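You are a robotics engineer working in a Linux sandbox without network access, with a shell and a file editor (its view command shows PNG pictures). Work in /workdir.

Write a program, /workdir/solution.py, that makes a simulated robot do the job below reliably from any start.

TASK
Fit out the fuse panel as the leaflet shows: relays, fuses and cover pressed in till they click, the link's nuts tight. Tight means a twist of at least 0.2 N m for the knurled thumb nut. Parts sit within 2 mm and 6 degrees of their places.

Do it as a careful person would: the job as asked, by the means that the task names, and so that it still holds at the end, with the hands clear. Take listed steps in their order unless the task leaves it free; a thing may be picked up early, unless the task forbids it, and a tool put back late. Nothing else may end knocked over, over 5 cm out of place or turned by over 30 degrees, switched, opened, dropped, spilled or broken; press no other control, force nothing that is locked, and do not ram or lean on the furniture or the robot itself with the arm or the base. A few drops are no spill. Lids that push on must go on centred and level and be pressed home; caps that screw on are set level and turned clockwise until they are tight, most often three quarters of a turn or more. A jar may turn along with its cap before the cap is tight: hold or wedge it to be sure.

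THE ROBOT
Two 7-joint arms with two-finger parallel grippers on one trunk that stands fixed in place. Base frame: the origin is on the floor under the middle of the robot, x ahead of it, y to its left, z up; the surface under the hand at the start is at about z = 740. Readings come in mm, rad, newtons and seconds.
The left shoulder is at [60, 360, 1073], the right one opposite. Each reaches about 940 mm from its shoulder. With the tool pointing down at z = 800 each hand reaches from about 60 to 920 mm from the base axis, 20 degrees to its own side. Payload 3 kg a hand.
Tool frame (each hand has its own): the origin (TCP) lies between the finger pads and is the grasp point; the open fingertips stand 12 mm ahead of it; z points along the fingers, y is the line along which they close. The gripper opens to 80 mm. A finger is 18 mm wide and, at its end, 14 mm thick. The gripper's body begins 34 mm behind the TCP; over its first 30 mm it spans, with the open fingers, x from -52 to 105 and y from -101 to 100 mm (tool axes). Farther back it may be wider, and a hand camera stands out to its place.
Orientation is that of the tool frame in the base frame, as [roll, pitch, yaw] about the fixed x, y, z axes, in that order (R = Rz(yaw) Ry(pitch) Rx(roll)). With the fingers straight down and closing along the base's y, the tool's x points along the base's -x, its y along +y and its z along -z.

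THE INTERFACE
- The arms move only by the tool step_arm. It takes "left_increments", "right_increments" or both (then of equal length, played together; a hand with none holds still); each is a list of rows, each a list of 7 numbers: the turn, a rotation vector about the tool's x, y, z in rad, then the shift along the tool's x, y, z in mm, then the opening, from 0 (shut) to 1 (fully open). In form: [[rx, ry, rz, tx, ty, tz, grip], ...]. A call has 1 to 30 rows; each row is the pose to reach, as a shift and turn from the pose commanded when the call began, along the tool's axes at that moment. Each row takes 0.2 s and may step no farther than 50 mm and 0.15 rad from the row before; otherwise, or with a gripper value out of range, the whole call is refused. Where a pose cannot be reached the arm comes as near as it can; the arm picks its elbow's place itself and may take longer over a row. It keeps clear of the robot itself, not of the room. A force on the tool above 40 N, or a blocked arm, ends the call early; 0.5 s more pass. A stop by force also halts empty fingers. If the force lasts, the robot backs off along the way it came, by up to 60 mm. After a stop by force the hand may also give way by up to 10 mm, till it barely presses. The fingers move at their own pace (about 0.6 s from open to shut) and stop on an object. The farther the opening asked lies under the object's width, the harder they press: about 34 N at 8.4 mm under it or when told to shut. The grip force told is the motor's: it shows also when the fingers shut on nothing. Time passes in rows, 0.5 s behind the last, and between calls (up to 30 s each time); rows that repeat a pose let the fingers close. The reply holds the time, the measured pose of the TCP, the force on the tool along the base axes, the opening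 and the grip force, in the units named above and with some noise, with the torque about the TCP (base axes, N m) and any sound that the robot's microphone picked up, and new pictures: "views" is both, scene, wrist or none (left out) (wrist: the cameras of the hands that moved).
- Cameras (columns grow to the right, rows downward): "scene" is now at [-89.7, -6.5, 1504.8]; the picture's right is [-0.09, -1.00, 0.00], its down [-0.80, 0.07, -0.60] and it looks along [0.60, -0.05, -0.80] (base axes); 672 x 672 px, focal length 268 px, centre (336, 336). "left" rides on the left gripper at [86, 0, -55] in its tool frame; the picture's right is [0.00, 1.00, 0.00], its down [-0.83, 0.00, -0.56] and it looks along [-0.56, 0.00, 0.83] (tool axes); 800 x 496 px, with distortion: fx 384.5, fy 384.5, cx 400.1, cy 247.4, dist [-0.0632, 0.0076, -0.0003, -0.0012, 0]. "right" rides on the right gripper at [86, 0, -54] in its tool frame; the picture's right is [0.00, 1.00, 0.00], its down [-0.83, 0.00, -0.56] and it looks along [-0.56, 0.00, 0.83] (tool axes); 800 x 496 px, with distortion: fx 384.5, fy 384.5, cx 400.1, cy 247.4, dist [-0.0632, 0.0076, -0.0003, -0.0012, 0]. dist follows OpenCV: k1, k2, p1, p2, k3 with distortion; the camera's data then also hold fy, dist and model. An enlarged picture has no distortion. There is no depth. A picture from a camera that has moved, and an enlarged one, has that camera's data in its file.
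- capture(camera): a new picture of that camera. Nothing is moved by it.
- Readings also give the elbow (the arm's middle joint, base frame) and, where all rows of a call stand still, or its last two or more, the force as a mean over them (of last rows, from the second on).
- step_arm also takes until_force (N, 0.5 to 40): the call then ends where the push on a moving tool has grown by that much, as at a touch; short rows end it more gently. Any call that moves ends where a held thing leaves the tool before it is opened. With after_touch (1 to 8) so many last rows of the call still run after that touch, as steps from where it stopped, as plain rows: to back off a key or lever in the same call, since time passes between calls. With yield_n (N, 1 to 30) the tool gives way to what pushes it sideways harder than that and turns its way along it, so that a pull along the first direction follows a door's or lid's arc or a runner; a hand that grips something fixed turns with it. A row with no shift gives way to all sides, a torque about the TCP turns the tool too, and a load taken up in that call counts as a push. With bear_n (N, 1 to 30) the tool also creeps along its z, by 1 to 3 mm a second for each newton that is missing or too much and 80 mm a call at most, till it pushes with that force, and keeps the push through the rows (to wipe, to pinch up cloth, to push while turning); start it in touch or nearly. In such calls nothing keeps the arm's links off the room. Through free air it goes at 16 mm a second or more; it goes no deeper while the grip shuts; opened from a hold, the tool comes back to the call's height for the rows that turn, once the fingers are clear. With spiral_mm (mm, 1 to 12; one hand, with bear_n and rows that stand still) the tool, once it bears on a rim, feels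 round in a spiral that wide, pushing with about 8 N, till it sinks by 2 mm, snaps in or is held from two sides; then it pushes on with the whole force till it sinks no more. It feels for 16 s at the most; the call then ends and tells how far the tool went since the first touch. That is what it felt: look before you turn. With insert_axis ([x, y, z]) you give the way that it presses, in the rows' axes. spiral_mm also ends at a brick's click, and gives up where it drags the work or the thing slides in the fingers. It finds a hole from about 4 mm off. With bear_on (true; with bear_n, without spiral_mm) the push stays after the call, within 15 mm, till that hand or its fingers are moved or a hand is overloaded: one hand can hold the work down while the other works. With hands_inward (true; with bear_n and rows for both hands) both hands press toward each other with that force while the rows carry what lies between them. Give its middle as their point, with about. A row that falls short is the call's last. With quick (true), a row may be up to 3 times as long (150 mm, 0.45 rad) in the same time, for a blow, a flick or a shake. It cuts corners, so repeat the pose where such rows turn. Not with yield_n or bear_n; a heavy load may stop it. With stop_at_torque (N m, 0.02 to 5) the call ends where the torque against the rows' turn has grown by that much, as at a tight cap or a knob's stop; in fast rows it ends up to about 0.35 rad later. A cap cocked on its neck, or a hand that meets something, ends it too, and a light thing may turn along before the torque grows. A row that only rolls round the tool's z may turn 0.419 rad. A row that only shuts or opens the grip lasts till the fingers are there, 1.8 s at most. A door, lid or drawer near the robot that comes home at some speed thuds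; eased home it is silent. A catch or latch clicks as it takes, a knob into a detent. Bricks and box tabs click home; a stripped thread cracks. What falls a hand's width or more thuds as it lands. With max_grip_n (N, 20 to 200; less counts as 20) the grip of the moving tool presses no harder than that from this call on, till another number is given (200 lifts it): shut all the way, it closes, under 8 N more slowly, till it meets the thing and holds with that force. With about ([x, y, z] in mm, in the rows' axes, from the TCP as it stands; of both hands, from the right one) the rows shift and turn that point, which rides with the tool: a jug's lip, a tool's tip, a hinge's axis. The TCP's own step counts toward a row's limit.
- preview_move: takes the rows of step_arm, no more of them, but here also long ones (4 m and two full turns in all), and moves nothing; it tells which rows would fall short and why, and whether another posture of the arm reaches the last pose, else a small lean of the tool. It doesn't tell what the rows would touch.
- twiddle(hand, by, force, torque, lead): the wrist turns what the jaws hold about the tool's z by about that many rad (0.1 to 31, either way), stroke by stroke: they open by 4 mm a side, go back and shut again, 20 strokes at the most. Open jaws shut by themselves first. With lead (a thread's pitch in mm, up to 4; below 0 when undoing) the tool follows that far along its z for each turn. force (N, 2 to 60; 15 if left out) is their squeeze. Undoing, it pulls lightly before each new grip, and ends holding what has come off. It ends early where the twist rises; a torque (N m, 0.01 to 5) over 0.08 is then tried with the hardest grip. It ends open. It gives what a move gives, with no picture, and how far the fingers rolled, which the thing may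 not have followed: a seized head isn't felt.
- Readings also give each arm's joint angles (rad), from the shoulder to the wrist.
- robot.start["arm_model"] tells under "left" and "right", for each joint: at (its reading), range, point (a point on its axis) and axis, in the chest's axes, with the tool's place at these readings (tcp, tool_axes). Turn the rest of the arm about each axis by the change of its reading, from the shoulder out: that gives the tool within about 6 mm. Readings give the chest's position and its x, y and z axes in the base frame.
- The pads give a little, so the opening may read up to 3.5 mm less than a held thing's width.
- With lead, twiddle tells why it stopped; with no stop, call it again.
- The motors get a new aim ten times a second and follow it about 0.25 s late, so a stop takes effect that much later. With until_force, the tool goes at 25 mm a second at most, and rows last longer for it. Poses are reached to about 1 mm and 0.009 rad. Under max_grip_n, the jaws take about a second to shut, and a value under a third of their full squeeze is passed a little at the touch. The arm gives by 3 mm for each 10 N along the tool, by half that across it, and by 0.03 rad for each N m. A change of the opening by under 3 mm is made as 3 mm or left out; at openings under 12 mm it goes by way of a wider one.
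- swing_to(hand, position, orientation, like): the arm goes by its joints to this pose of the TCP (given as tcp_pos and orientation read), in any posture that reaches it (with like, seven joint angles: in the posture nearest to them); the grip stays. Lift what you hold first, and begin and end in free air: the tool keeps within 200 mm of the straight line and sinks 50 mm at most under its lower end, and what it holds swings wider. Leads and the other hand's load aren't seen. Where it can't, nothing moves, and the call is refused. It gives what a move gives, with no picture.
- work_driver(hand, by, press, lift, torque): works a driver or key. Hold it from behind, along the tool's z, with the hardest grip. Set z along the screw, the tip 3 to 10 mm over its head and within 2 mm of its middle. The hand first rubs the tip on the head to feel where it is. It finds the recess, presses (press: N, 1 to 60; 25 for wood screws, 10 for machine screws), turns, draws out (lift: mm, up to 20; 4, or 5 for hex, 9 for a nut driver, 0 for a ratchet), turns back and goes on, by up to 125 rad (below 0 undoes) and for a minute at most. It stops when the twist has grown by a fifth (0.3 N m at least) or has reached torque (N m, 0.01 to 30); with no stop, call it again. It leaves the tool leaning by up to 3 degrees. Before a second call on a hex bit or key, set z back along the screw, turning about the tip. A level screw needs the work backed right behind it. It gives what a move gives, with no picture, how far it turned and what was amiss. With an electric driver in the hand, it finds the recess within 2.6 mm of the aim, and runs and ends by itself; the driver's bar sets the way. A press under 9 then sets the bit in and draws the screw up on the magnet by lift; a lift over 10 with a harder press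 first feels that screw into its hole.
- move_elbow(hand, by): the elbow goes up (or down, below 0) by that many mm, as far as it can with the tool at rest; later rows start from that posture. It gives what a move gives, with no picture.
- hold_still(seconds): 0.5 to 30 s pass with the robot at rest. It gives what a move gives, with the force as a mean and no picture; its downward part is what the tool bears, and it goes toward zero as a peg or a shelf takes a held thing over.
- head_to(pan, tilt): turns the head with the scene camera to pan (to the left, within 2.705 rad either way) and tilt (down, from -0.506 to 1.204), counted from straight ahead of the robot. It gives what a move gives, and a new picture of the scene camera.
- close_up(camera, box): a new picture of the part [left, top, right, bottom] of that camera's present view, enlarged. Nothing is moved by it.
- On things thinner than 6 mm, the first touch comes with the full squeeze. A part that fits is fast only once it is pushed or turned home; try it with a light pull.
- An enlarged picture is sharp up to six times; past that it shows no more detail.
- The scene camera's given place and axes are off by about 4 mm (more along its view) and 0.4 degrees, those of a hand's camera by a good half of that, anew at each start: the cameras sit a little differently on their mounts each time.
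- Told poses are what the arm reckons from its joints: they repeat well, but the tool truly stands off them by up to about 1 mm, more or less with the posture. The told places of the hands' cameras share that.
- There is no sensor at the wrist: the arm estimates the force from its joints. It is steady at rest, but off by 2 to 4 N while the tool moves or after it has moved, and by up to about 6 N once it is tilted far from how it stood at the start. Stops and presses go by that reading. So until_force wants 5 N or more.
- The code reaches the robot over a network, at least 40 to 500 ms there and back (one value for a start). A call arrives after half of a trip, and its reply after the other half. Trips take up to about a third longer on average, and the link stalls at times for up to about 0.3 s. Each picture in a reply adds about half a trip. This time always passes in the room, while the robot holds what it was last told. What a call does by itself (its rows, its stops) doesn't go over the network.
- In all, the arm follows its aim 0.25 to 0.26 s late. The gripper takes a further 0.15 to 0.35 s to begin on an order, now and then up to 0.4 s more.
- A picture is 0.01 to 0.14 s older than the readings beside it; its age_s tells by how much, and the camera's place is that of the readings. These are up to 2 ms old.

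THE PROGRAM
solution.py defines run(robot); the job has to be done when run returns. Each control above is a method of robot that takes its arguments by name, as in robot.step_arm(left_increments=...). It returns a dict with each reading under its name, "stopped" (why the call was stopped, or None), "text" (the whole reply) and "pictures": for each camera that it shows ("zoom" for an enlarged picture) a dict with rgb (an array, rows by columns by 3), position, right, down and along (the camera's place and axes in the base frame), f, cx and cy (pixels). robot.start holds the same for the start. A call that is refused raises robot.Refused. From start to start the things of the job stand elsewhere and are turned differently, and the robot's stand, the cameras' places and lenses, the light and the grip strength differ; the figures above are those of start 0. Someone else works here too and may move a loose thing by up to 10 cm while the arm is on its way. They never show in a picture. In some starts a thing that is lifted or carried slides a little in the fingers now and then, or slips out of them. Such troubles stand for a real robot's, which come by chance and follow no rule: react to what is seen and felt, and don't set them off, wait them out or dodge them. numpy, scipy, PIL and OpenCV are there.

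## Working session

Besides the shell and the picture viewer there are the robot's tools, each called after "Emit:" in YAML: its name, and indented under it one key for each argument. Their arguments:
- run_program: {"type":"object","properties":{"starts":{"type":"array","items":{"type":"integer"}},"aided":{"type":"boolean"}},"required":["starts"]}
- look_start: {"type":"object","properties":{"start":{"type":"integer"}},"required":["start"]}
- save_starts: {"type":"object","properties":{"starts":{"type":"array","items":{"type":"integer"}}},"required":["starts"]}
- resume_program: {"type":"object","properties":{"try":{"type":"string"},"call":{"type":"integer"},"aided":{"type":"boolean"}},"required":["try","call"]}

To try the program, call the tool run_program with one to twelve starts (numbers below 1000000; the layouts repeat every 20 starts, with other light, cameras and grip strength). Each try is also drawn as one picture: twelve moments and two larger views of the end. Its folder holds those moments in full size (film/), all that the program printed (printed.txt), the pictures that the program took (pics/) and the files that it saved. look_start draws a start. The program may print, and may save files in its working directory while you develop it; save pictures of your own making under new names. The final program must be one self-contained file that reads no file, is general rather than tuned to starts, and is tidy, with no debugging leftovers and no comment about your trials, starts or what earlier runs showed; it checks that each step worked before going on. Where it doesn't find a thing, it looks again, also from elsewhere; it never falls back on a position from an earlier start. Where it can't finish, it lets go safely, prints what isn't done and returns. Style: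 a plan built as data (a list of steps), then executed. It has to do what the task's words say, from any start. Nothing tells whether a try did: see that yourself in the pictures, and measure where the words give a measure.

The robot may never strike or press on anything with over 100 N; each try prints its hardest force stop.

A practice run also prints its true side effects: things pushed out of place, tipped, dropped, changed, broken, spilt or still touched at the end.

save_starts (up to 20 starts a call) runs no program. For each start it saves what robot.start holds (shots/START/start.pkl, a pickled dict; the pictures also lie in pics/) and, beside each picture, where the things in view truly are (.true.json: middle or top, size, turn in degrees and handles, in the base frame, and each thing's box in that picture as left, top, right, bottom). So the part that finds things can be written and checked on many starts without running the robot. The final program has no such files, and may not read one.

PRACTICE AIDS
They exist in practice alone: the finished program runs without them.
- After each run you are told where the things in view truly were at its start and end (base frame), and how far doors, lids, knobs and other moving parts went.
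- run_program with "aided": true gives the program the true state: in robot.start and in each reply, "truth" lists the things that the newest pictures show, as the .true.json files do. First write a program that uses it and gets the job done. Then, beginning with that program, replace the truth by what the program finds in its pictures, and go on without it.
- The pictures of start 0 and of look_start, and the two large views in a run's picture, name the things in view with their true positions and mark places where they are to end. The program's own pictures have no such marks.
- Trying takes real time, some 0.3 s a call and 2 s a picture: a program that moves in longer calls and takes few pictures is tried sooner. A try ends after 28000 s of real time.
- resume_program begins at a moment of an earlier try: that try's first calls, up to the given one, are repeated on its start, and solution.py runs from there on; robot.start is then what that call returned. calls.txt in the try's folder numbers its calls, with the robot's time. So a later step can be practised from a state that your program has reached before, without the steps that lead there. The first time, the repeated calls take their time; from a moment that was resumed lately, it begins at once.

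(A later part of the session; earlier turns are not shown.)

```bash
cd /workdir && cat src/a_math.py src/b_shapes.py
```

```text
"""Fit out the fuse panel: relays, fuses, battery link, thumb nuts and cover.

Lengths are in mm and angles in rad. Poses are 4x4 matrices, in the robot's base
frame unless a name says otherwise. A part's own frame is the one it has once fitted:
x away from the robot, y to the left, z up.
"""
import itertools
from collections import namedtuple

import cv2
import numpy as np
from scipy.spatial.transform import Rotation

# ---------------------------------------------------------------- poses and boxes

X, Y, Z = np.eye(3)
PI = np.pi


def unit(v):
    return v / (np.linalg.norm(v, axis=-1, keepdims=True) + 1e-12)


def pose(rotation=np.eye(3), position=(0, 0, 0)):
    rotation, position = np.asarray(rotation, float), np.asarray(position, float)
    out = np.zeros(np.broadcast_shapes(rotation.shape[:-2], position.shape[:-1]) + (4, 4))
    out[..., :3, :3], out[..., :3, 3], out[..., 3, 3] = rotation, position, 1
    return out


def shift(x=0.0, y=0.0, z=0.0):
    return pose(position=(x, y, z))


def turn(vector):
    return pose(Rotation.from_rotvec(vector).as_matrix())


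def inverse(p):
    back = np.swapaxes(p[..., :3, :3], -1, -2)
    return pose(back, -(back @ p[..., :3, 3:])[..., 0])


def apply(p, points):
    return np.asarray(points) @ np.swapaxes(p[..., :3, :3], -1, -2) + (
        p[:3, 3] if p.ndim == 2 else p[..., None, :3, 3])


def rotation_vector(p):
    return Rotation.from_matrix(p[..., :3, :3]).as_rotvec()


def nudge(six):
    """The pose of a shift (first three numbers) and a rotation vector (last three)."""
    return pose(Rotation.from_rotvec(six[3:]).as_matrix(), six[:3])


def as_six(p):
    return np.r_[p[:3, 3], rotation_vector(p)]


def apart(a, b):
    """Distance and angle between two poses."""
    six = as_six(inverse(a) @ b)
    return np.linalg.norm(six[:3]), np.linalg.norm(six[3:])


def blend(a, b, share):
    return a @ nudge(share * as_six(inverse(a) @ b))


def heading(p):
    return np.arctan2(p[1, 0], p[0, 0])


def pointing_down(yaw=0.0, tilt=0.0):
    """Tool orientation: fingers down, turned by yaw, then tilted about the closing line."""
    return turn(yaw * Z) @ turn((PI + tilt) * Y)


class Boxes:
    """A set of oriented boxes."""

    def __init__(self, poses=(), halves=()):
        self.poses = np.reshape(poses, (-1, 4, 4))
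        self.halves = np.reshape(halves, (-1, 3)).astype(float)

    @staticmethod
    def spanning(*spans):
        """Upright boxes, each given by its (low, high) in x, y and z."""
        spans = np.array(spans, float)
        return Boxes(pose(position=spans.mean(2)), np.ptp(spans, axis=2) / 2)

    def __add__(self, other):
        return Boxes(np.r_[self.poses, other.poses], np.r_[self.halves, other.halves])

    def __getitem__(self, which):
        return Boxes(self.poses[which], self.halves[which])

    def __len__(self):
        return len(self.halves)

    def at(self, p):
        return Boxes(p @ self.poses, self.halves)

    def grown(self, by):
        return Boxes(self.poses, self.halves + by)

    def corners(self):
        signs = np.array(list(itertools.product((-1, 1), repeat=3)))
        return apply(self.poses, signs * self.halves[:, None]).reshape(-1, 3)

    def local(self, points):
        """Points (..., 3) in every box's frame: (..., boxes, 3)."""
        back = inverse(self.poses)
        flat = np.reshape(points, (-1, 3)) @ back[:, :3, :3].reshape(-1, 3).T + back[:, :3, 3].ravel()
        return flat.reshape(np.shape(points)[:-1] + (len(self), 3))

    def distance(self, points):
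        """From each point to the nearest box; below zero inside one."""
        out = np.abs(self.local(points)) - self.halves
        signed = np.linalg.norm(np.maximum(out, 0), axis=-1) + np.minimum(out.max(-1), 0)
        return signed.min(-1, initial=1e3)

    def hide(self, points, eye):
        """Which points lie behind a box as seen from the eye."""
        return self.each_hides(points, eye).any(-1)

    def each_hides(self, points, eye, slack=0.4):
        start = self.local(points)
        way = unit(self.local(eye) - start) + 1e-9
        halves = np.maximum(self.halves - slack, 0.05)
        a, b = (-halves - start) / way, (halves - start) / way
        enter, leave = np.minimum(a, b).max(-1), np.maximum(a, b).min(-1)
        reach = np.linalg.norm(eye - points, axis=-1)[..., None]
        return (leave > enter) & (leave > 2 * slack) & (enter < reach)

    def gaps(self, other, places=np.eye(4)[None], far=30.0):
        """Gap (separating axes, at most `far`) of each box to `other`, for each place of this set."""
        mine = (places[:, None] @ self.poses).reshape(-1, 4, 4)
        halves = np.tile(self.halves, (len(places), 1))
        out = np.full(len(mine), float(far))
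        rough = np.linalg.norm(np.maximum(np.abs(other.local(mine[:, :3, 3])) - other.halves, 0), axis=-1)
        i, j = np.nonzero(rough < np.linalg.norm(halves, axis=1)[:, None] + far)
        rel = inverse(mine[i]) @ other.poses[j]
        r, t, a, b = rel[:, :3, :3], rel[:, :3, 3], halves[i], other.halves[j]
        size = np.abs(r)
        gap = np.maximum((np.abs(t) - a - np.einsum('nij,nj->ni', size, b)).max(1),
                         (np.abs(np.einsum('nij,ni->nj', r, t)) - b - np.einsum('nij,ni->nj', size, a)).max(1))
        for k, m in itertools.product(range(3), repeat=2):
            k1, k2, m1, m2 = (k + 1) % 3, (k + 2) % 3, (m + 1) % 3, (m + 2) % 3
            length = np.hypot(r[:, k1, m], r[:, k2, m])
            across = (np.abs(t[:, k2] * r[:, k1, m] - t[:, k1] * r[:, k2, m])
                      - a[:, k1] * size[:, k2, m] - a[:, k2] * size[:, k1, m]
                      - b[:, m1] * size[:, k, m2] - b[:, m2] * size[:, k, m1])
            gap = np.where(length > 0.02, np.maximum(gap, across / np.maximum(length, 0.02)), gap)
        np.minimum.at(out, i, gap)
        return out.reshape(len(places), len(self))


# ---------------------------------------------------------------- what the things look like

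class Shape:
    """A thing's solid boxes, and points along the edges by which it is recognised."""

    def __init__(self, spacing=2.0):
        self.spacing = spacing
        self.rows = []
        self.solid = Boxes()
        self.opaque = Boxes()

    def edge(self, points, tangents, first, second, radius=0.0, crease=1.0, tinted=True):
        """Edge points between two faces with these normals; a crease weighs less than an outline."""
        for row in zip(*np.broadcast_arrays(points, tangents, first, second)):
            self.rows.append(np.r_[np.ravel(row), radius, crease, tinted])

    def line(self, a, b, first, second, margin=0.0, **look):
        a, b = np.array(a, float), np.array(b, float)
        length = np.linalg.norm(b - a)
        count = int(round((length - 2 * margin) / self.spacing))
        steps = margin + (np.arange(count) + 0.5) * (length - 2 * margin) / max(count, 1)
        self.edge(a + steps[:, None] * unit(b - a), unit(b - a), first, second, **look)

    def box(self, centre, half, radius=0.0, margin=0.5, along=(0, 1, 2), without=None, opaque=True, **look):
        """A box with rounded edges; the edges round the face that looks toward `without` are left out."""
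        centre, half, axes = np.array(centre, float), np.array(half, float), np.eye(3)
        for k, a, b in itertools.product(along, (-1, 1), (-1, 1)):
            first, second = a * axes[(k + 1) % 3], b * axes[(k + 2) % 3]
            if without is None or (first + second) @ without < 0.5:
                middle = centre + (first + second) * (half - radius)
                self.line(middle - axes[k] * half, middle + axes[k] * half, first, second,
                          margin + radius, radius=radius, **look)
        self.solid += Boxes(shift(*centre), half)
        if opaque:
            self.opaque += Boxes(shift(*centre), half - 0.3 * radius)
        return self

    def rectangle(self, centre, half_x, half_y, **look):
        """An outline on a level face."""
        corners = np.array(centre) + np.array([(-1, -1, 0), (1, -1, 0), (1, 1, 0), (-1, 1, 0)]) * (half_x, half_y, 0)
        for a, b in zip(corners, np.roll(corners, 1, axis=0)):
            self.line(a, b, Z, Z, 1.0, **look)

    def ring(self, centre, size, face=Z, flat=False, **look):
        angles = np.linspace(0, 2 * PI, max(12, int(2 * PI * size / self.spacing)), endpoint=False)
        out = np.c_[np.cos(angles), np.sin(angles), 0 * angles]
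        self.edge(np.array(centre) + size * out, np.cross(Z, out), face, face if flat else out, **look)

    def cylinder(self, size, low, high, **look):
        step = PI / 12
        for angle in np.arange(24) * step:
            out, first, second = ([np.cos(a), np.sin(a), 0] for a in (angle, angle - step / 2, angle + step / 2))
            foot = size * np.array(out)
            self.line(foot + low * Z, foot + high * Z, first, second, 1.0, crease=0.0, **look)
        bars = np.array([shift(z=(low + high) / 2) @ turn(k * PI / 6 * Z) for k in range(6)])
        self.solid += Boxes(bars, [(size, size * 0.27, (high - low) / 2)] * 6)
        self.opaque += Boxes(bars, [(size * 0.96, size * 0.26, (high - low) / 2)] * 6)

    def done(self):
        rows = np.array(self.rows)
        self.points, self.tangents, self.first, self.second = (rows[:, k:k + 3] for k in (0, 3, 6, 9))
        self.radius, self.crease, self.tinted = rows[:, 12], rows[:, 13], rows[:, 14] > 0
        self.size = np.linalg.norm(self.solid.corners(), axis=1).max(initial=0)
        return self


def plug_shape(half, radius, pin_half, pin_places):
    """A fuse or relay: origin in the middle of the body, blades pointing down."""
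    shape = Shape().box((0, 0, 0), half, radius, crease=0.5)
    length = 2 * pin_half[2]
    for x, y in pin_places:
        top = np.array([x, y, -half[2]])
        for side in (-1, 1):
            rim = top + side * pin_half[0] * X
            for face in (Y, -Y):
                shape.line(rim + pin_half[1] * face, rim + pin_half[1] * face - (length - 1.5) * Z,
                           side * X, face, 0.5, crease=0.0, tinted=False)
        for face in (Y, -Y):
            tip = top - length * Z
            shape.line(tip - (pin_half[0] - 1.5) * X, tip + (pin_half[0] - 1.5) * X, -Z, face,
                       crease=0.0, tinted=False)
        pin = Boxes(shift(*(top - length / 2 * Z)), pin_half)
        shape.solid += pin
        shape.opaque += pin
    return shape.done()


def link_shape():
    shape = Shape(2.5).box((0, 0, -6.5), (39.8, 9, 1.5), margin=4.0, along=(0, 1), crease=0.5, tinted=False)
    shape.spacing = 1.5
    shape.box((0, 0, 0), (6.9, 9.45, 5), 1.2, crease=0.3)
    for x in (-30, 30):
        shape.ring((x, 0, -5), 3.35, flat=True, tinted=False)
    return shape.done()


def nut_shape():
    """Origin in the middle of the knob; the brass shank points down."""
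    shape = Shape()
    shape.cylinder(12.8, -5, 5)
    shape.ring((0, 0, 4.4), 12.1, radius=0.6, crease=0.5)
    shape.ring((0, 0, -4.4), 12.1, -Z, radius=0.6, crease=0.5)
    shape.cylinder(7, -17, -5, tinted=False)
    shape.ring((0, 0, -17), 7, -Z, crease=0.5, tinted=False)
    shape.ring((0, 0, -17), 3, -Z, flat=True, tinted=False)
    return shape.done()


def cover_shape():
    return Shape(4.0).box((0, 0, 0), (22.2, 75, 14.6), margin=2.0, opaque=False, crease=0.6).done()


RELAY_PLACES = [(48, y) for y in (84, 36, -12)]
FUSE_PLACES = [(-28, y) for y in (96, 72, 48, 24, 0, -24)]
STUD_PLACES = [(30, -88), (-30, -88)]


def panel_shape():
    """Origin on the bench under the middle of the plate."""
    shape = Shape(4.0).box((0, 0, 4), (67.8, 124.8, 4), 0.8, 3.0, along=(0, 1), without=-Z, crease=0.0)
    for x, y in RELAY_PLACES:
        shape.box((x, y, 16.5), (15.3, 17.3, 8.5), margin=1.0, crease=0.5)
    shape.box((-28, 36, 13.3), (23, 76, 5.3), margin=1.0, crease=0.3)
    shape.box((-28, 36, 22.9), (19.15, 71.8, 4.3), margin=1.0, without=-Z, crease=0.3)
    for x, y in FUSE_PLACES:
        shape.rectangle((x, y, 27.2), 16.1, 5.95, crease=0.3)
    shape.box((0, -88, 13.9), (45.9, 14.8, 5.9), margin=5.0, along=(0, 1), crease=0.0)
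    for x, y in STUD_PLACES:
        shape.ring((x, y, 20.8), 7.95, flat=True, crease=0.5)
        shape.solid += Boxes(shift(x, y, 26), (3, 3, 6))
    return shape.done()


FUSE_HOLDERS = [(x, y) for x in (-60, 10) for y in (-50, 0, 50)]
RELAY_HOLDERS = [(78, y) for y in (-60, 0, 60)]


def board_shape(half_y, holders=()):
    shape = Shape(6.0).box((0, 0, 3), (110, half_y, 3), margin=3.0, along=(0, 1), opaque=False, crease=0.0)
    shape.spacing = 5.0
    for (x, y), half in holders:
        shape.box((x, y, 12.8), half + (6.8,), crease=0.5, tinted=False)
    return shape.done()


def leaflet_shape():
    """Origin under the middle of the sheet's lower edge; the sheet leans back on its stand."""
    shape = Shape(8.0)
    lean = turn(0.47 * Y)
    up, face = lean[:3, 2], -lean[:3, 0]
    shape.line(-210 * Y + 2 * Z, 210 * Y + 2 * Z, face, -up, crease=0.5)
    for side in (Y, -Y):
        shape.line(210 * side, 210 * side + 290 * up, face, side)
    shape.solid = shape.opaque = Boxes(lean @ shift(4, 0, 149), (5, 210, 149)) + Boxes(shift(100, 0, 4), (97, 210, 4))
    return shape.done()


def finger_marks(opening):
    """The sharp edges of the two pads on the side that the hand's camera sees, in the tool frame."""
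    shape = Shape(1.0)
    for side in (1, -1):
        y = side * opening / 2
        shape.line((8.7, y + side * 2.5, 12), (8.7, y + side * 9, 12), X, Z)
        shape.line((8.7, y + side * 9.5, -4), (8.7, y + side * 8.3, 10), X, X)
    return shape.done()


FUSE = plug_shape((14.55, 4.45, 10.8), 0.6, (4.05, 0.4, 6.35), [(-8.15, 0), (8.15, 0)])
RELAY = plug_shape((12, 14, 13.5), 0.8, (3.1, 0.55, 5.5), list(itertools.product((-6, 6), (-7.5, 7.5))))
LINK, NUT, COVER, PANEL, LEAFLET = link_shape(), nut_shape(), cover_shape(), panel_shape(), leaflet_shape()
RACK = board_shape(85, [(p, (17, 7)) for p in FUSE_HOLDERS] + [(p, (14, 16)) for p in RELAY_HOLDERS])
BOARD = board_shape(90)
BENCH_HEIGHT = 740.0

# The workplace round the panel, in the panel's frame: bench, side wall, back wall and the things left of the rack.
BENCH = Boxes.spanning([(-240, 560), (-445, 1400), (-60, 0)])
ROOM = Boxes.spanning([(-1500, 700), (-645, -445), (-700, 1500)], [(560, 760), (-645, 1500), (-700, 1500)],
                      [(20, 500), (440, 1400), (0, 110)])
WORK_AREA = ((-235, 300), (-440, 470))
```

```bash
cd /workdir && cat src/c_vision.py src/d_chain.py
```

```text
# ---------------------------------------------------------------- pictures and model fitting

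class Lens:
    """What has been learnt about one camera: its true seat on the mount and its colour cast."""

    def __init__(self):
        self.error = np.eye(4)
        self.balance = np.ones(3, np.float32)


def told_pose(data):
    u, _, v = np.linalg.svd(np.c_[data['right'], data['down'], data['along']])
    return pose(u @ v, data['position'])


def project(camera, f, centre, points):
    """Pixels and depths of points for a pinhole camera with this pose."""
    local = (points - camera[:3, 3]) @ camera[:3, :3]
    depth = np.maximum(local[..., 2], 1e-3)
    return centre + f * local[..., :2] / depth[..., None], depth


def ramp(value, low, high):
    return np.clip((value - low) / (high - low), 0, 1)


class Picture:
    """An undistorted picture, its camera, and the parts of the robot that stood in its view."""

    def __init__(self, data, lens, robot_boxes, tool=None):
        self.rgb, self.lens, self.robot_boxes, self.tool = data['rgb'], lens, robot_boxes, tool
        self.told = told_pose(data)
        self.f, self.centre = data['f'], np.array([data['cx'], data['cy']])
        self.size = np.array(self.rgb.shape[1::-1])
        self.cache = {}

    @property
    def pose(self):
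        return self.told @ self.lens.error

    def project(self, points):
        return project(self.pose, self.f, self.centre, points)

    def inside(self, pixels, border=0.0):
        return ((pixels > border) & (pixels < self.size - 1 - border)).all(-1)

    def shows(self, point, border=10.0):
        return self.inside(self.project(point)[0], border)

    def free_of(self, boxes):
        """A mask that is 0 where the robot or these boxes appear, and 1 elsewhere."""
        mask = np.ones(self.rgb.shape[:2], np.float32)
        pixels, depth = self.project((boxes + self.robot_boxes).corners().reshape(-1, 8, 3))
        for corners in pixels[depth.min(1) > 5]:
            cv2.fillConvexPoly(mask, cv2.convexHull(corners.clip(-9999, 9999).astype(np.int32)), 0.0)
        return mask

    def cached(self, key, make):
        if key not in self.cache:
            self.cache[key] = make()
        return self.cache[key]

    def tone(self, blur):
        """Colours with the dark ones spread out, smoothed by `blur` pixels."""
        curve = (np.arange(256, dtype=np.float32) / 255) ** 0.6
        return self.cached(('tone', blur), lambda: cv2.GaussianBlur(curve[self.rgb], (0, 0), blur))

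    def grain(self, blur):
        tone = self.tone(blur)
        return self.cached(('grain', blur),
                           lambda: np.median(np.linalg.norm(tone[::4, 2::4] - tone[::4, :-2:4], axis=2)))

    def colours(self):
        """Hue in degrees, saturation, and brightness against that of the surroundings."""
        rgb = cv2.GaussianBlur(self.rgb.astype(np.float32) / 255, (0, 0), 1.0) * self.lens.balance
        hue, saturation, value = cv2.split(cv2.cvtColor(rgb, cv2.COLOR_RGB2HSV))
        small = cv2.resize(value, None, fx=0.125, fy=0.125, interpolation=cv2.INTER_AREA)
        bright = np.maximum(small, np.percentile(small, 45))
        around = cv2.resize(cv2.GaussianBlur(bright, (0, 0), 14), tuple(self.size))
        return hue, saturation, value / around

    def likeness(self, colour):
        """For each pixel, from 0 to 1, how much it looks like this colour."""
        def make():
            hue, saturation, value = self.cached('colours', self.colours)
            centre, width, saturations, values = COLOURS[colour]
            off = np.abs((hue - centre + 180) % 360 - 180)
            out = ramp(off, width + 5, width)
            for x, (a, b, c, d) in ((saturation, saturations), (value, values)):
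                out = out * np.minimum(ramp(x, a, b), ramp(x, d, c))
            return out.astype(np.float32)
        return self.cached(colour, make)


# Hue and its half width; then where saturation and brightness begin to fit, fit, cease to fit and no longer do.
ANY = (-2, -1, 8, 9)
COLOURS = {
    'green': (130, 35, (0.18, 0.35, 8, 9), (0.1, 0.2, 8, 9)),
    'yellow': (50, 7, (0.4, 0.65, 8, 9), (0.2, 0.4, 8, 9)),
    'orange': (22, 7, (0.5, 0.7, 8, 9), (0.2, 0.4, 8, 9)),
    'red': (357, 11, (0.3, 0.5, 8, 9), (0.1, 0.25, 8, 9)),
    'blue': (218, 18, (0.25, 0.42, 8, 9), (0.05, 0.15, 8, 9)),
    'black': (0, 180, (-2, -1, 0.4, 0.6), (-2, -1, 0.3, 0.5)),
    'grey': (0, 180, (-2, -1, 0.14, 0.28), (0.15, 0.28, 0.8, 0.98)),
    'smoke': (36, 16, (0.08, 0.15, 0.42, 0.52), (0.4, 0.55, 1.05, 1.25)),
    'wood': (36, 10, (0.22, 0.35, 0.7, 0.8), (0.3, 0.5, 8, 9)),
}


def sample(image, pixels):
    """Bilinear values of an image at pixels (..., 2)."""
    flat = pixels.reshape(-1, 2).astype(np.float32)
    padded = np.zeros((len(flat) // 1024 * 1024 + 1024, 2), np.float32)
    padded[:len(flat)] = flat
    out = cv2.remap(image, padded.reshape(-1, 1024, 2), None, cv2.INTER_LINEAR, borderMode=cv2.BORDER_REPLICATE)
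    return out.reshape((-1,) + image.shape[2:])[:len(flat)].reshape(pixels.shape[:-1] + image.shape[2:])


Outline = namedtuple('Outline', 'which points pixels normals depth weight rim tinted')


def outline(shape, poses, picture, screens):
    """The edge points of a shape, at each of several poses, that the picture should show."""
    eye = picture.pose[:3, 3]
    eyes = apply(inverse(poses), eye[None])[:, 0]
    sight = unit(eyes[:, None] - shape.points)
    a, b = (sight * shape.first).sum(-1), (sight * shape.second).sum(-1)
    rim = (a > 0) != (b > 0)
    weight = np.where(rim, 1.0, shape.crease * (np.minimum(a, b) > 0.12))
    weight = weight * np.sqrt(1 - np.minimum((sight * shape.tangents).sum(-1) ** 2, 1))
    which, k = np.nonzero(weight > 0.15)
    rim, weight = rim[which, k], weight[which, k]
    corner = shape.first[k] + shape.second[k]
    out = unit(np.cross(shape.tangents[k], sight[which, k]))
    out *= np.where((out * corner).sum(1) < 0, -1, 1)[:, None]
    local = shape.points[k] + shape.radius[k, None] * np.where(rim[:, None], out, unit(corner))
    points = np.einsum('nij,nj->ni', poses[which, :3, :3], local) + poses[which, :3, 3]
    pixels, depth = picture.project(points)
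    keep = picture.inside(pixels, 5)
    keep[keep] = ~shape.opaque.hide(local[keep], eyes[which[keep]])
    screens = screens + picture.robot_boxes
    near = screens.grown(shape.size + 1).each_hides(poses[:, :3, 3], eye).any(0)
    keep[keep] = ~screens[near].hide(points[keep], eye)
    along = np.einsum('nij,nj->ni', poses[which, :3, :3], shape.tangents[k])
    outward = np.einsum('nij,nj->ni', poses[which, :3, :3], out)
    normals = unit(picture.project(points + 0.1 * along)[0] - pixels)[:, ::-1] * (1, -1)
    normals *= np.where(((picture.project(points + 0.1 * outward)[0] - pixels) * normals).sum(1) < 0, -1, 1)[:, None]
    return Outline(*(x[keep] for x in (which, points, pixels, normals, depth, weight, rim, shape.tinted[k])))


def nearest_edges(picture, line, offsets, window, colour):
    """Search across each outline point for the picture's edge: how far off (pixels) and how clear it is."""
    reach = max(2.0, window * picture.f / np.median(line.depth))
    step = max(0.5, reach / 8)
    blur = 0.8 if step < 1.2 else 1.5 if step < 2.5 else 3.0
    span = max(1, int(round(0.9 / step)))
    count = int(np.ceil(reach / step)) + span + 1
    steps = np.arange(-count, count + 1) * step
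    across = (line.pixels + offsets)[:, None] + line.normals[:, None] * steps[:, None]
    along = line.normals[:, None, ::-1] * (1, -1) * 2.2 * blur
    profile = sum(sample(picture.tone(blur), across + k * along) for k in (-1, 0, 1)) / 3
    slope = np.linalg.norm(profile[:, 2 * span:] - profile[:, :-2 * span], axis=2)
    steps = steps[span + 1:-span - 1]
    before, middle, after = slope[:, :-2], slope[:, 1:-1], slope[:, 2:]
    floor = 0.008 + 1.5 * picture.grain(blur)
    clear = middle ** 2 / (middle ** 2 + floor ** 2) * (middle > before) * (middle >= after)
    if colour is not None:
        like = picture.likeness(colour)
        depth = line.normals[:, None] * (2.5 + 1.2 * step)
        centres = across[:, span + 1:-span - 1]
        within, beyond = sample(like, centres - depth), sample(like, centres + depth)
        fits = np.where(line.rim[:, None], within * (1 - 0.6 * beyond), np.maximum(within, beyond))
        clear = clear * np.where(line.tinted[:, None], 0.45 + 0.55 * fits, 1 - 0.5 * np.minimum(within, beyond))
    best = (clear * middle ** 0.3 * np.exp(-0.5 * (steps / (0.6 * reach)) ** 2)).argmax(1)
    a, b, c, clear = (x[np.arange(len(best)), best] for x in (before, middle, after, clear))
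    return steps[best] + step * np.clip(0.5 * (a - c) / np.minimum(a - 2 * b + c, -1e-9), -1, 1), clear, reach


def edge_rates(picture, line, origins):
    """How many pixels each outline point moves across its edge for a shift of it, and for a turn about an origin."""
    slant = (line.pixels - picture.centre) / picture.f
    rates = np.c_[line.normals, -(line.normals * slant).sum(1)] * (picture.f / line.depth)[:, None]
    rates = rates @ picture.pose[:3, :3].T
    return np.c_[rates, np.cross(line.points - origins, rates)]


Fit = namedtuple('Fit', 'pose support evidence')
FREE = (30, 30, 30, 1, 1, 1)
FLAT = (30, 30, 0.02, 1e-4, 1e-4, 1)
COARSE, FINE = (4, 4, 3, 2, 1.5, 1, 0.7, 0.5), (1.5, 1, 0.7, 0.5, 0.35)


def fit(shape, guesses, pictures, screens=Boxes(), colour=None, windows=COARSE, freedom=FREE, axes=np.eye(3),
        slop=0.5):
    """Pull each guessed pose onto the pictures' edges; returns the fits, the best first.

    `freedom` is how far a pose may stray along and about `axes`. Every picture but the
    last may sit `slop` mm off, since the arm's idea of its pose changes with its posture.
    A fit's support is the share of its edges that were found, its evidence their net amount.
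    """
    poses = np.reshape(guesses, (-1, 4, 4)).copy()
    n, size = len(poses), 6 + 2 * len(pictures)
    state = np.zeros((n, size))
    spread = np.r_[freedom, [slop] * (size - 8), [min(slop, 0.1)] * 2]
    for window in tuple(windows) + (None,):
        normal, pull = np.tile(np.diag(spread ** -2.0), (n, 1, 1)), -state / spread ** 2
        found, total = np.zeros(n), np.zeros(n)
        for index, picture in enumerate(pictures):
            line = outline(shape, poses, picture, screens)
            if not len(line.which):
                continue
            scale = picture.f / np.median(line.depth)
            columns = np.r_[:6, 6 + 2 * index, 7 + 2 * index]
            off, clear, reach = nearest_edges(picture, line, state[line.which][:, columns[6:]] * scale,
                                              window or 0.5, colour)
            tolerance = max(0.9, 0.3 * scale)
            found += np.bincount(line.which, line.weight * clear * np.exp(-0.5 * (off / tolerance) ** 2), n)
            total += np.bincount(line.which, line.weight, n)
            rates = edge_rates(picture, line, poses[line.which, :3, 3])
            rates = np.c_[rates[:, :3] @ axes, rates[:, 3:] @ axes, line.normals * scale]
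            weight = line.weight * clear / (1 + (off / (0.35 * reach)) ** 2) / (0.5 + 0.2 * reach) ** 2
            bounds = np.searchsorted(line.which, np.arange(n + 1))
            for k in range(n):
                rows = slice(bounds[k], bounds[k + 1])
                weighted = rates[rows].T * weight[rows]
                normal[k][np.ix_(columns, columns)] += weighted @ rates[rows]
                pull[k, columns] += weighted @ off[rows]
        if window is not None:
            damping = np.diag(np.r_[[1 / window ** 2] * 3, [(shape.size / 2 / window) ** 2] * 3, np.zeros(size - 6)])
            change = np.linalg.solve(normal + 0.5 * damping, pull[..., None])[..., 0]
            state += change
            poses[:, :3, 3] += change[:, :3] @ axes.T
            poses[:, :3, :3] = Rotation.from_rotvec(change[:, 3:6] @ axes.T).as_matrix() @ poses[:, :3, :3]
    fits = [Fit(p, f / (t + 5), f - 0.35 * t) for p, f, t in zip(poses, found, total)]
    return sorted(fits, key=lambda one: -one.evidence)


CELL = 2.5


def top_view(pictures, colour, frame, area, height, known):
    """A level map of how much each place looks like the colour, and of how often it was seen at all."""
    xs, ys = (np.arange(low, high, CELL) for low, high in area)
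    grid = apply(frame, np.stack(np.broadcast_arrays(xs[:, None], ys, height), -1).reshape(-1, 3))
    like, seen = np.zeros((2, len(grid)), np.float32)
    for picture, free in zip(pictures, known):
        pixels = picture.project(grid)[0]
        within = picture.inside(pixels)
        weight = sample(free, pixels[within])
        like[within] += weight * sample(picture.likeness(colour), pixels[within])
        seen[within] += weight
    return (like / (seen + 0.05)).reshape(len(xs), -1), np.minimum(seen, 1).reshape(len(xs), -1)


def places(pictures, colour, footprint, frame, area, heights, known=Boxes(), yaws=(0.0,), count=4, rim=14.0):
    """Where a patch of this colour and footprint stands out from its surroundings: (score, pose), best first."""
    free = [picture.free_of(known) for picture in pictures]
    size = np.linalg.norm(footprint.corners()[:, :2], axis=1).max()
    steps = np.arange(-int((size + rim) / CELL), int((size + rim) / CELL) + 1) * CELL
    around = np.stack(np.broadcast_arrays(steps[:, None], steps, 0.0), -1)
    flat = Boxes(pose(footprint.poses[:, :3, :3], footprint.poses[:, :3, 3] * (1, 1, 0)), footprint.halves)
    outside = [flat.at(turn(yaw * Z)).distance(around) for yaw in yaws]
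    scores = []
    for height in heights:
        like, seen = top_view(pictures, colour, frame, area, height, free)
        for distance in outside:
            means = []
            for patch in (distance <= 0, (distance > 0.4 * rim) & (distance < rim)):
                kernel = (patch / patch.sum()).astype(np.float32)
                total, weight = (cv2.filter2D(x, -1, kernel, borderType=cv2.BORDER_CONSTANT) for x in (like * seen, seen))
                means.append(total / (weight + 0.15))
            scores.append(means[0] - 0.7 * means[1])
    which, best = np.argmax(scores, axis=0), np.max(scores, axis=0)
    found = []
    for _ in range(count):
        i, j = np.unravel_index(best.argmax(), best.shape)
        level, yaw = divmod(which[i, j], len(yaws))
        spot = shift(area[0][0] + i * CELL, area[1][0] + j * CELL, heights[level])
        found.append((best[i, j], frame @ spot @ turn(yaws[yaw] * Z)))
        cv2.circle(best, (int(j), int(i)), int(max(15, 0.3 * size) / CELL), -1.0, -1)
    return found


# ---------------------------------------------------------------- the arms' geometry

HAND_BODY = Boxes.spanning(
    [(-20, 20), (-104, 103), (-112, -34)],
    [(-52, -28), (-32, 32), (-83, -45)],
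    [(-45, 45), (-45, 45), (-170, -110)],
    [(15, 72), (-72, 72), (-152, -110)],
    [(30, 82), (-7, 7), (-98, -70)],
) + Boxes(shift(93, 0, -66) @ turn(-0.594 * Y), (13.5, 14, 13.5))
FINGERTIP = 12.0


def fingers(opening):
    """The two pads, then the two slanting shanks behind them."""
    y = opening / 2
    shank = [shift(0, side * (y + 14.5), -19) @ turn(side * 0.46 * X) for side in (1, -1)]
    return Boxes.spanning([(-9, 9), (y, y + 14), (-6, FINGERTIP)],
                          [(-9, 9), (-y - 14, -y), (-6, FINGERTIP)]) + Boxes(shank, [(10.5, 6.5, 16)] * 2)


def hand_boxes(opening):
    return fingers(opening) + HAND_BODY


class Chain:
    """One arm's kinematics, and balls that enclose its links."""

    def __init__(self, model, chest):
        self.zero = np.array(model['at'])
        self.low, self.high = np.array(model['range']).T
        self.points = apply(chest, model['point'])
        self.axes = unit(np.array(model['axis']) @ chest[:3, :3].T)
        self.tool = chest @ pose(np.array(model['tool_axes']).T, model['tcp'])
        shoulder, _, upper, elbow, wrist, _, flange = self.points
        a = self.axes * np.sign(self.axes[0, 2])
        back = -a[4] * np.sign(a[4] @ (wrist - elbow))
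        up = -self.tool[:3, 2]
        balls = [(1, (shoulder + upper) / 2, 70), (2, upper, 62), (2, elbow + 55 * a[3], 62),
                 (3, elbow - 55 * a[3], 62), (3, wrist + 325 * back, 62), (4, wrist + 260 * back, 62),
                 (4, wrist + 200 * back + 20 * a[5], 62), (4, wrist + 140 * back + 70 * a[5], 42),
                 (4, wrist + 70 * back + 85 * a[5], 42), (4, wrist + 78 * a[5], 58), (4, wrist + 25 * a[5], 58),
                 (5, wrist - 5 * a[5], 54), (5, self.tool[:3, 3] + 240 * up, 54), (5, self.tool[:3, 3] + 190 * up, 54)]
        self.ball_link, self.ball_centre, self.ball_radius = map(np.array, zip(*balls))

    def links(self, q):
        """How each link has moved from the model's posture: (n, 7, 4, 4)."""
        q = np.atleast_2d(q)
        r = Rotation.from_rotvec(((q - self.zero)[..., None] * self.axes).reshape(-1, 3))
        r = r.as_matrix().reshape(len(q), 7, 3, 3)
        out = pose(r, self.points - (r @ self.points[..., None])[..., 0])
        for k in range(1, 7):
            out[:, k] = out[:, k - 1] @ out[:, k]
        return out

    def tools(self, q):
        return self.links(q)[:, 6] @ self.tool

    def balls(self, q):
        moved = self.links(q)[:, self.ball_link]
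        return (moved[..., :3, :3] @ self.ball_centre[..., None])[..., 0] + moved[..., :3, 3]

    def slack(self, q):
        """How far a posture is from the joints' limits and from the stretched arm."""
        return np.minimum(np.minimum(q - self.low, self.high - q).min(-1), q[..., 3] - 0.5)

    def solve(self, targets, seeds, swivel=None, rounds=30):
        """Postures near the seeds that reach the targets, and which of them do.

        With swivel, the elbow leans that far to the left of the upright plane through the arm.
        """
        q = np.array(seeds, float)
        for _ in range(rounds):
            links = self.links(q)
            tool = links[:, 6] @ self.tool
            axes = (links[..., :3, :3] @ self.axes[..., None])[..., 0]
            points = (links[..., :3, :3] @ self.points[..., None])[..., 0] + links[..., :3, 3]
            error = np.c_[(targets[:, :3, 3] - tool[:, :3, 3]) / 300, rotation_vector(targets @ inverse(tool))]
            rates = np.concatenate([np.cross(axes, tool[:, None, :3, 3] - points) / 300, axes], axis=2)
            miss = np.linalg.norm(error, axis=1)
            if miss.max() < 2e-4:
                break
            if swivel is not None:
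                line = unit(points[:, 4] - points[:, 0])
                left = unit(np.cross(Z, line))
                normal = left * np.cos(swivel)[:, None] - np.cross(line, left) * np.sin(swivel)[:, None]
                upper = np.cross(axes[:, 3], normal)
                error = np.c_[error, 0.4 * (upper * line).sum(1)]
                about = (axes * line[:, None]).sum(2) * (np.arange(7) < 3)
                rates = np.concatenate([rates, 0.4 * about[..., None]], axis=2)
            damping = (1e-4 + 0.05 * miss ** 2)[:, None, None] * np.eye(error.shape[1])
            step = (rates @ np.linalg.solve(np.swapaxes(rates, 1, 2) @ rates + damping, error[..., None]))[..., 0]
            q += step * np.minimum(1, 0.5 / (np.abs(step).max(1, keepdims=True) + 1e-9))
            q[:, 3] = np.maximum(q[:, 3], 0.5)
        middle = (self.low + self.high) / 2
        return (q - middle + PI) % (2 * PI) - PI + middle, miss < 3e-3

    def postures(self, targets, swivels=(0.0, 0.35, -0.35, 0.75, -0.75)):
        """For each target, one posture for each swivel: (targets, swivels, 7), and which are usable."""
        targets = np.repeat(np.reshape(targets, (-1, 4, 4)), len(swivels), axis=0)
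        out = targets[:, :3, 3] - 200 * targets[:, :3, 2] - self.points[0]
        seeds = np.tile([0.0, 0.4, 0.0, 1.8, 0.0, 1.1, 0.0], (len(targets), 1))
        seeds[:, 0] = np.arctan2(out[:, 1], out[:, 0]) * np.sign(self.axes[0, 2])
        links = self.links(seeds)
        axis = links[:, 6, :3, :3] @ self.axes[6]
        have, want = (links[:, 6] @ self.tool)[:, :3, 1], targets[:, :3, 1]
        seeds[:, 6] = np.arctan2((np.cross(have, want) * axis).sum(1), (have * want).sum(1))
        q, reached = self.solve(targets, seeds, np.tile(swivels, len(targets) // len(swivels)))
        usable = reached & (self.slack(q) > 0.1)
        return q.reshape(-1, len(swivels), 7), usable.reshape(-1, len(swivels))
```

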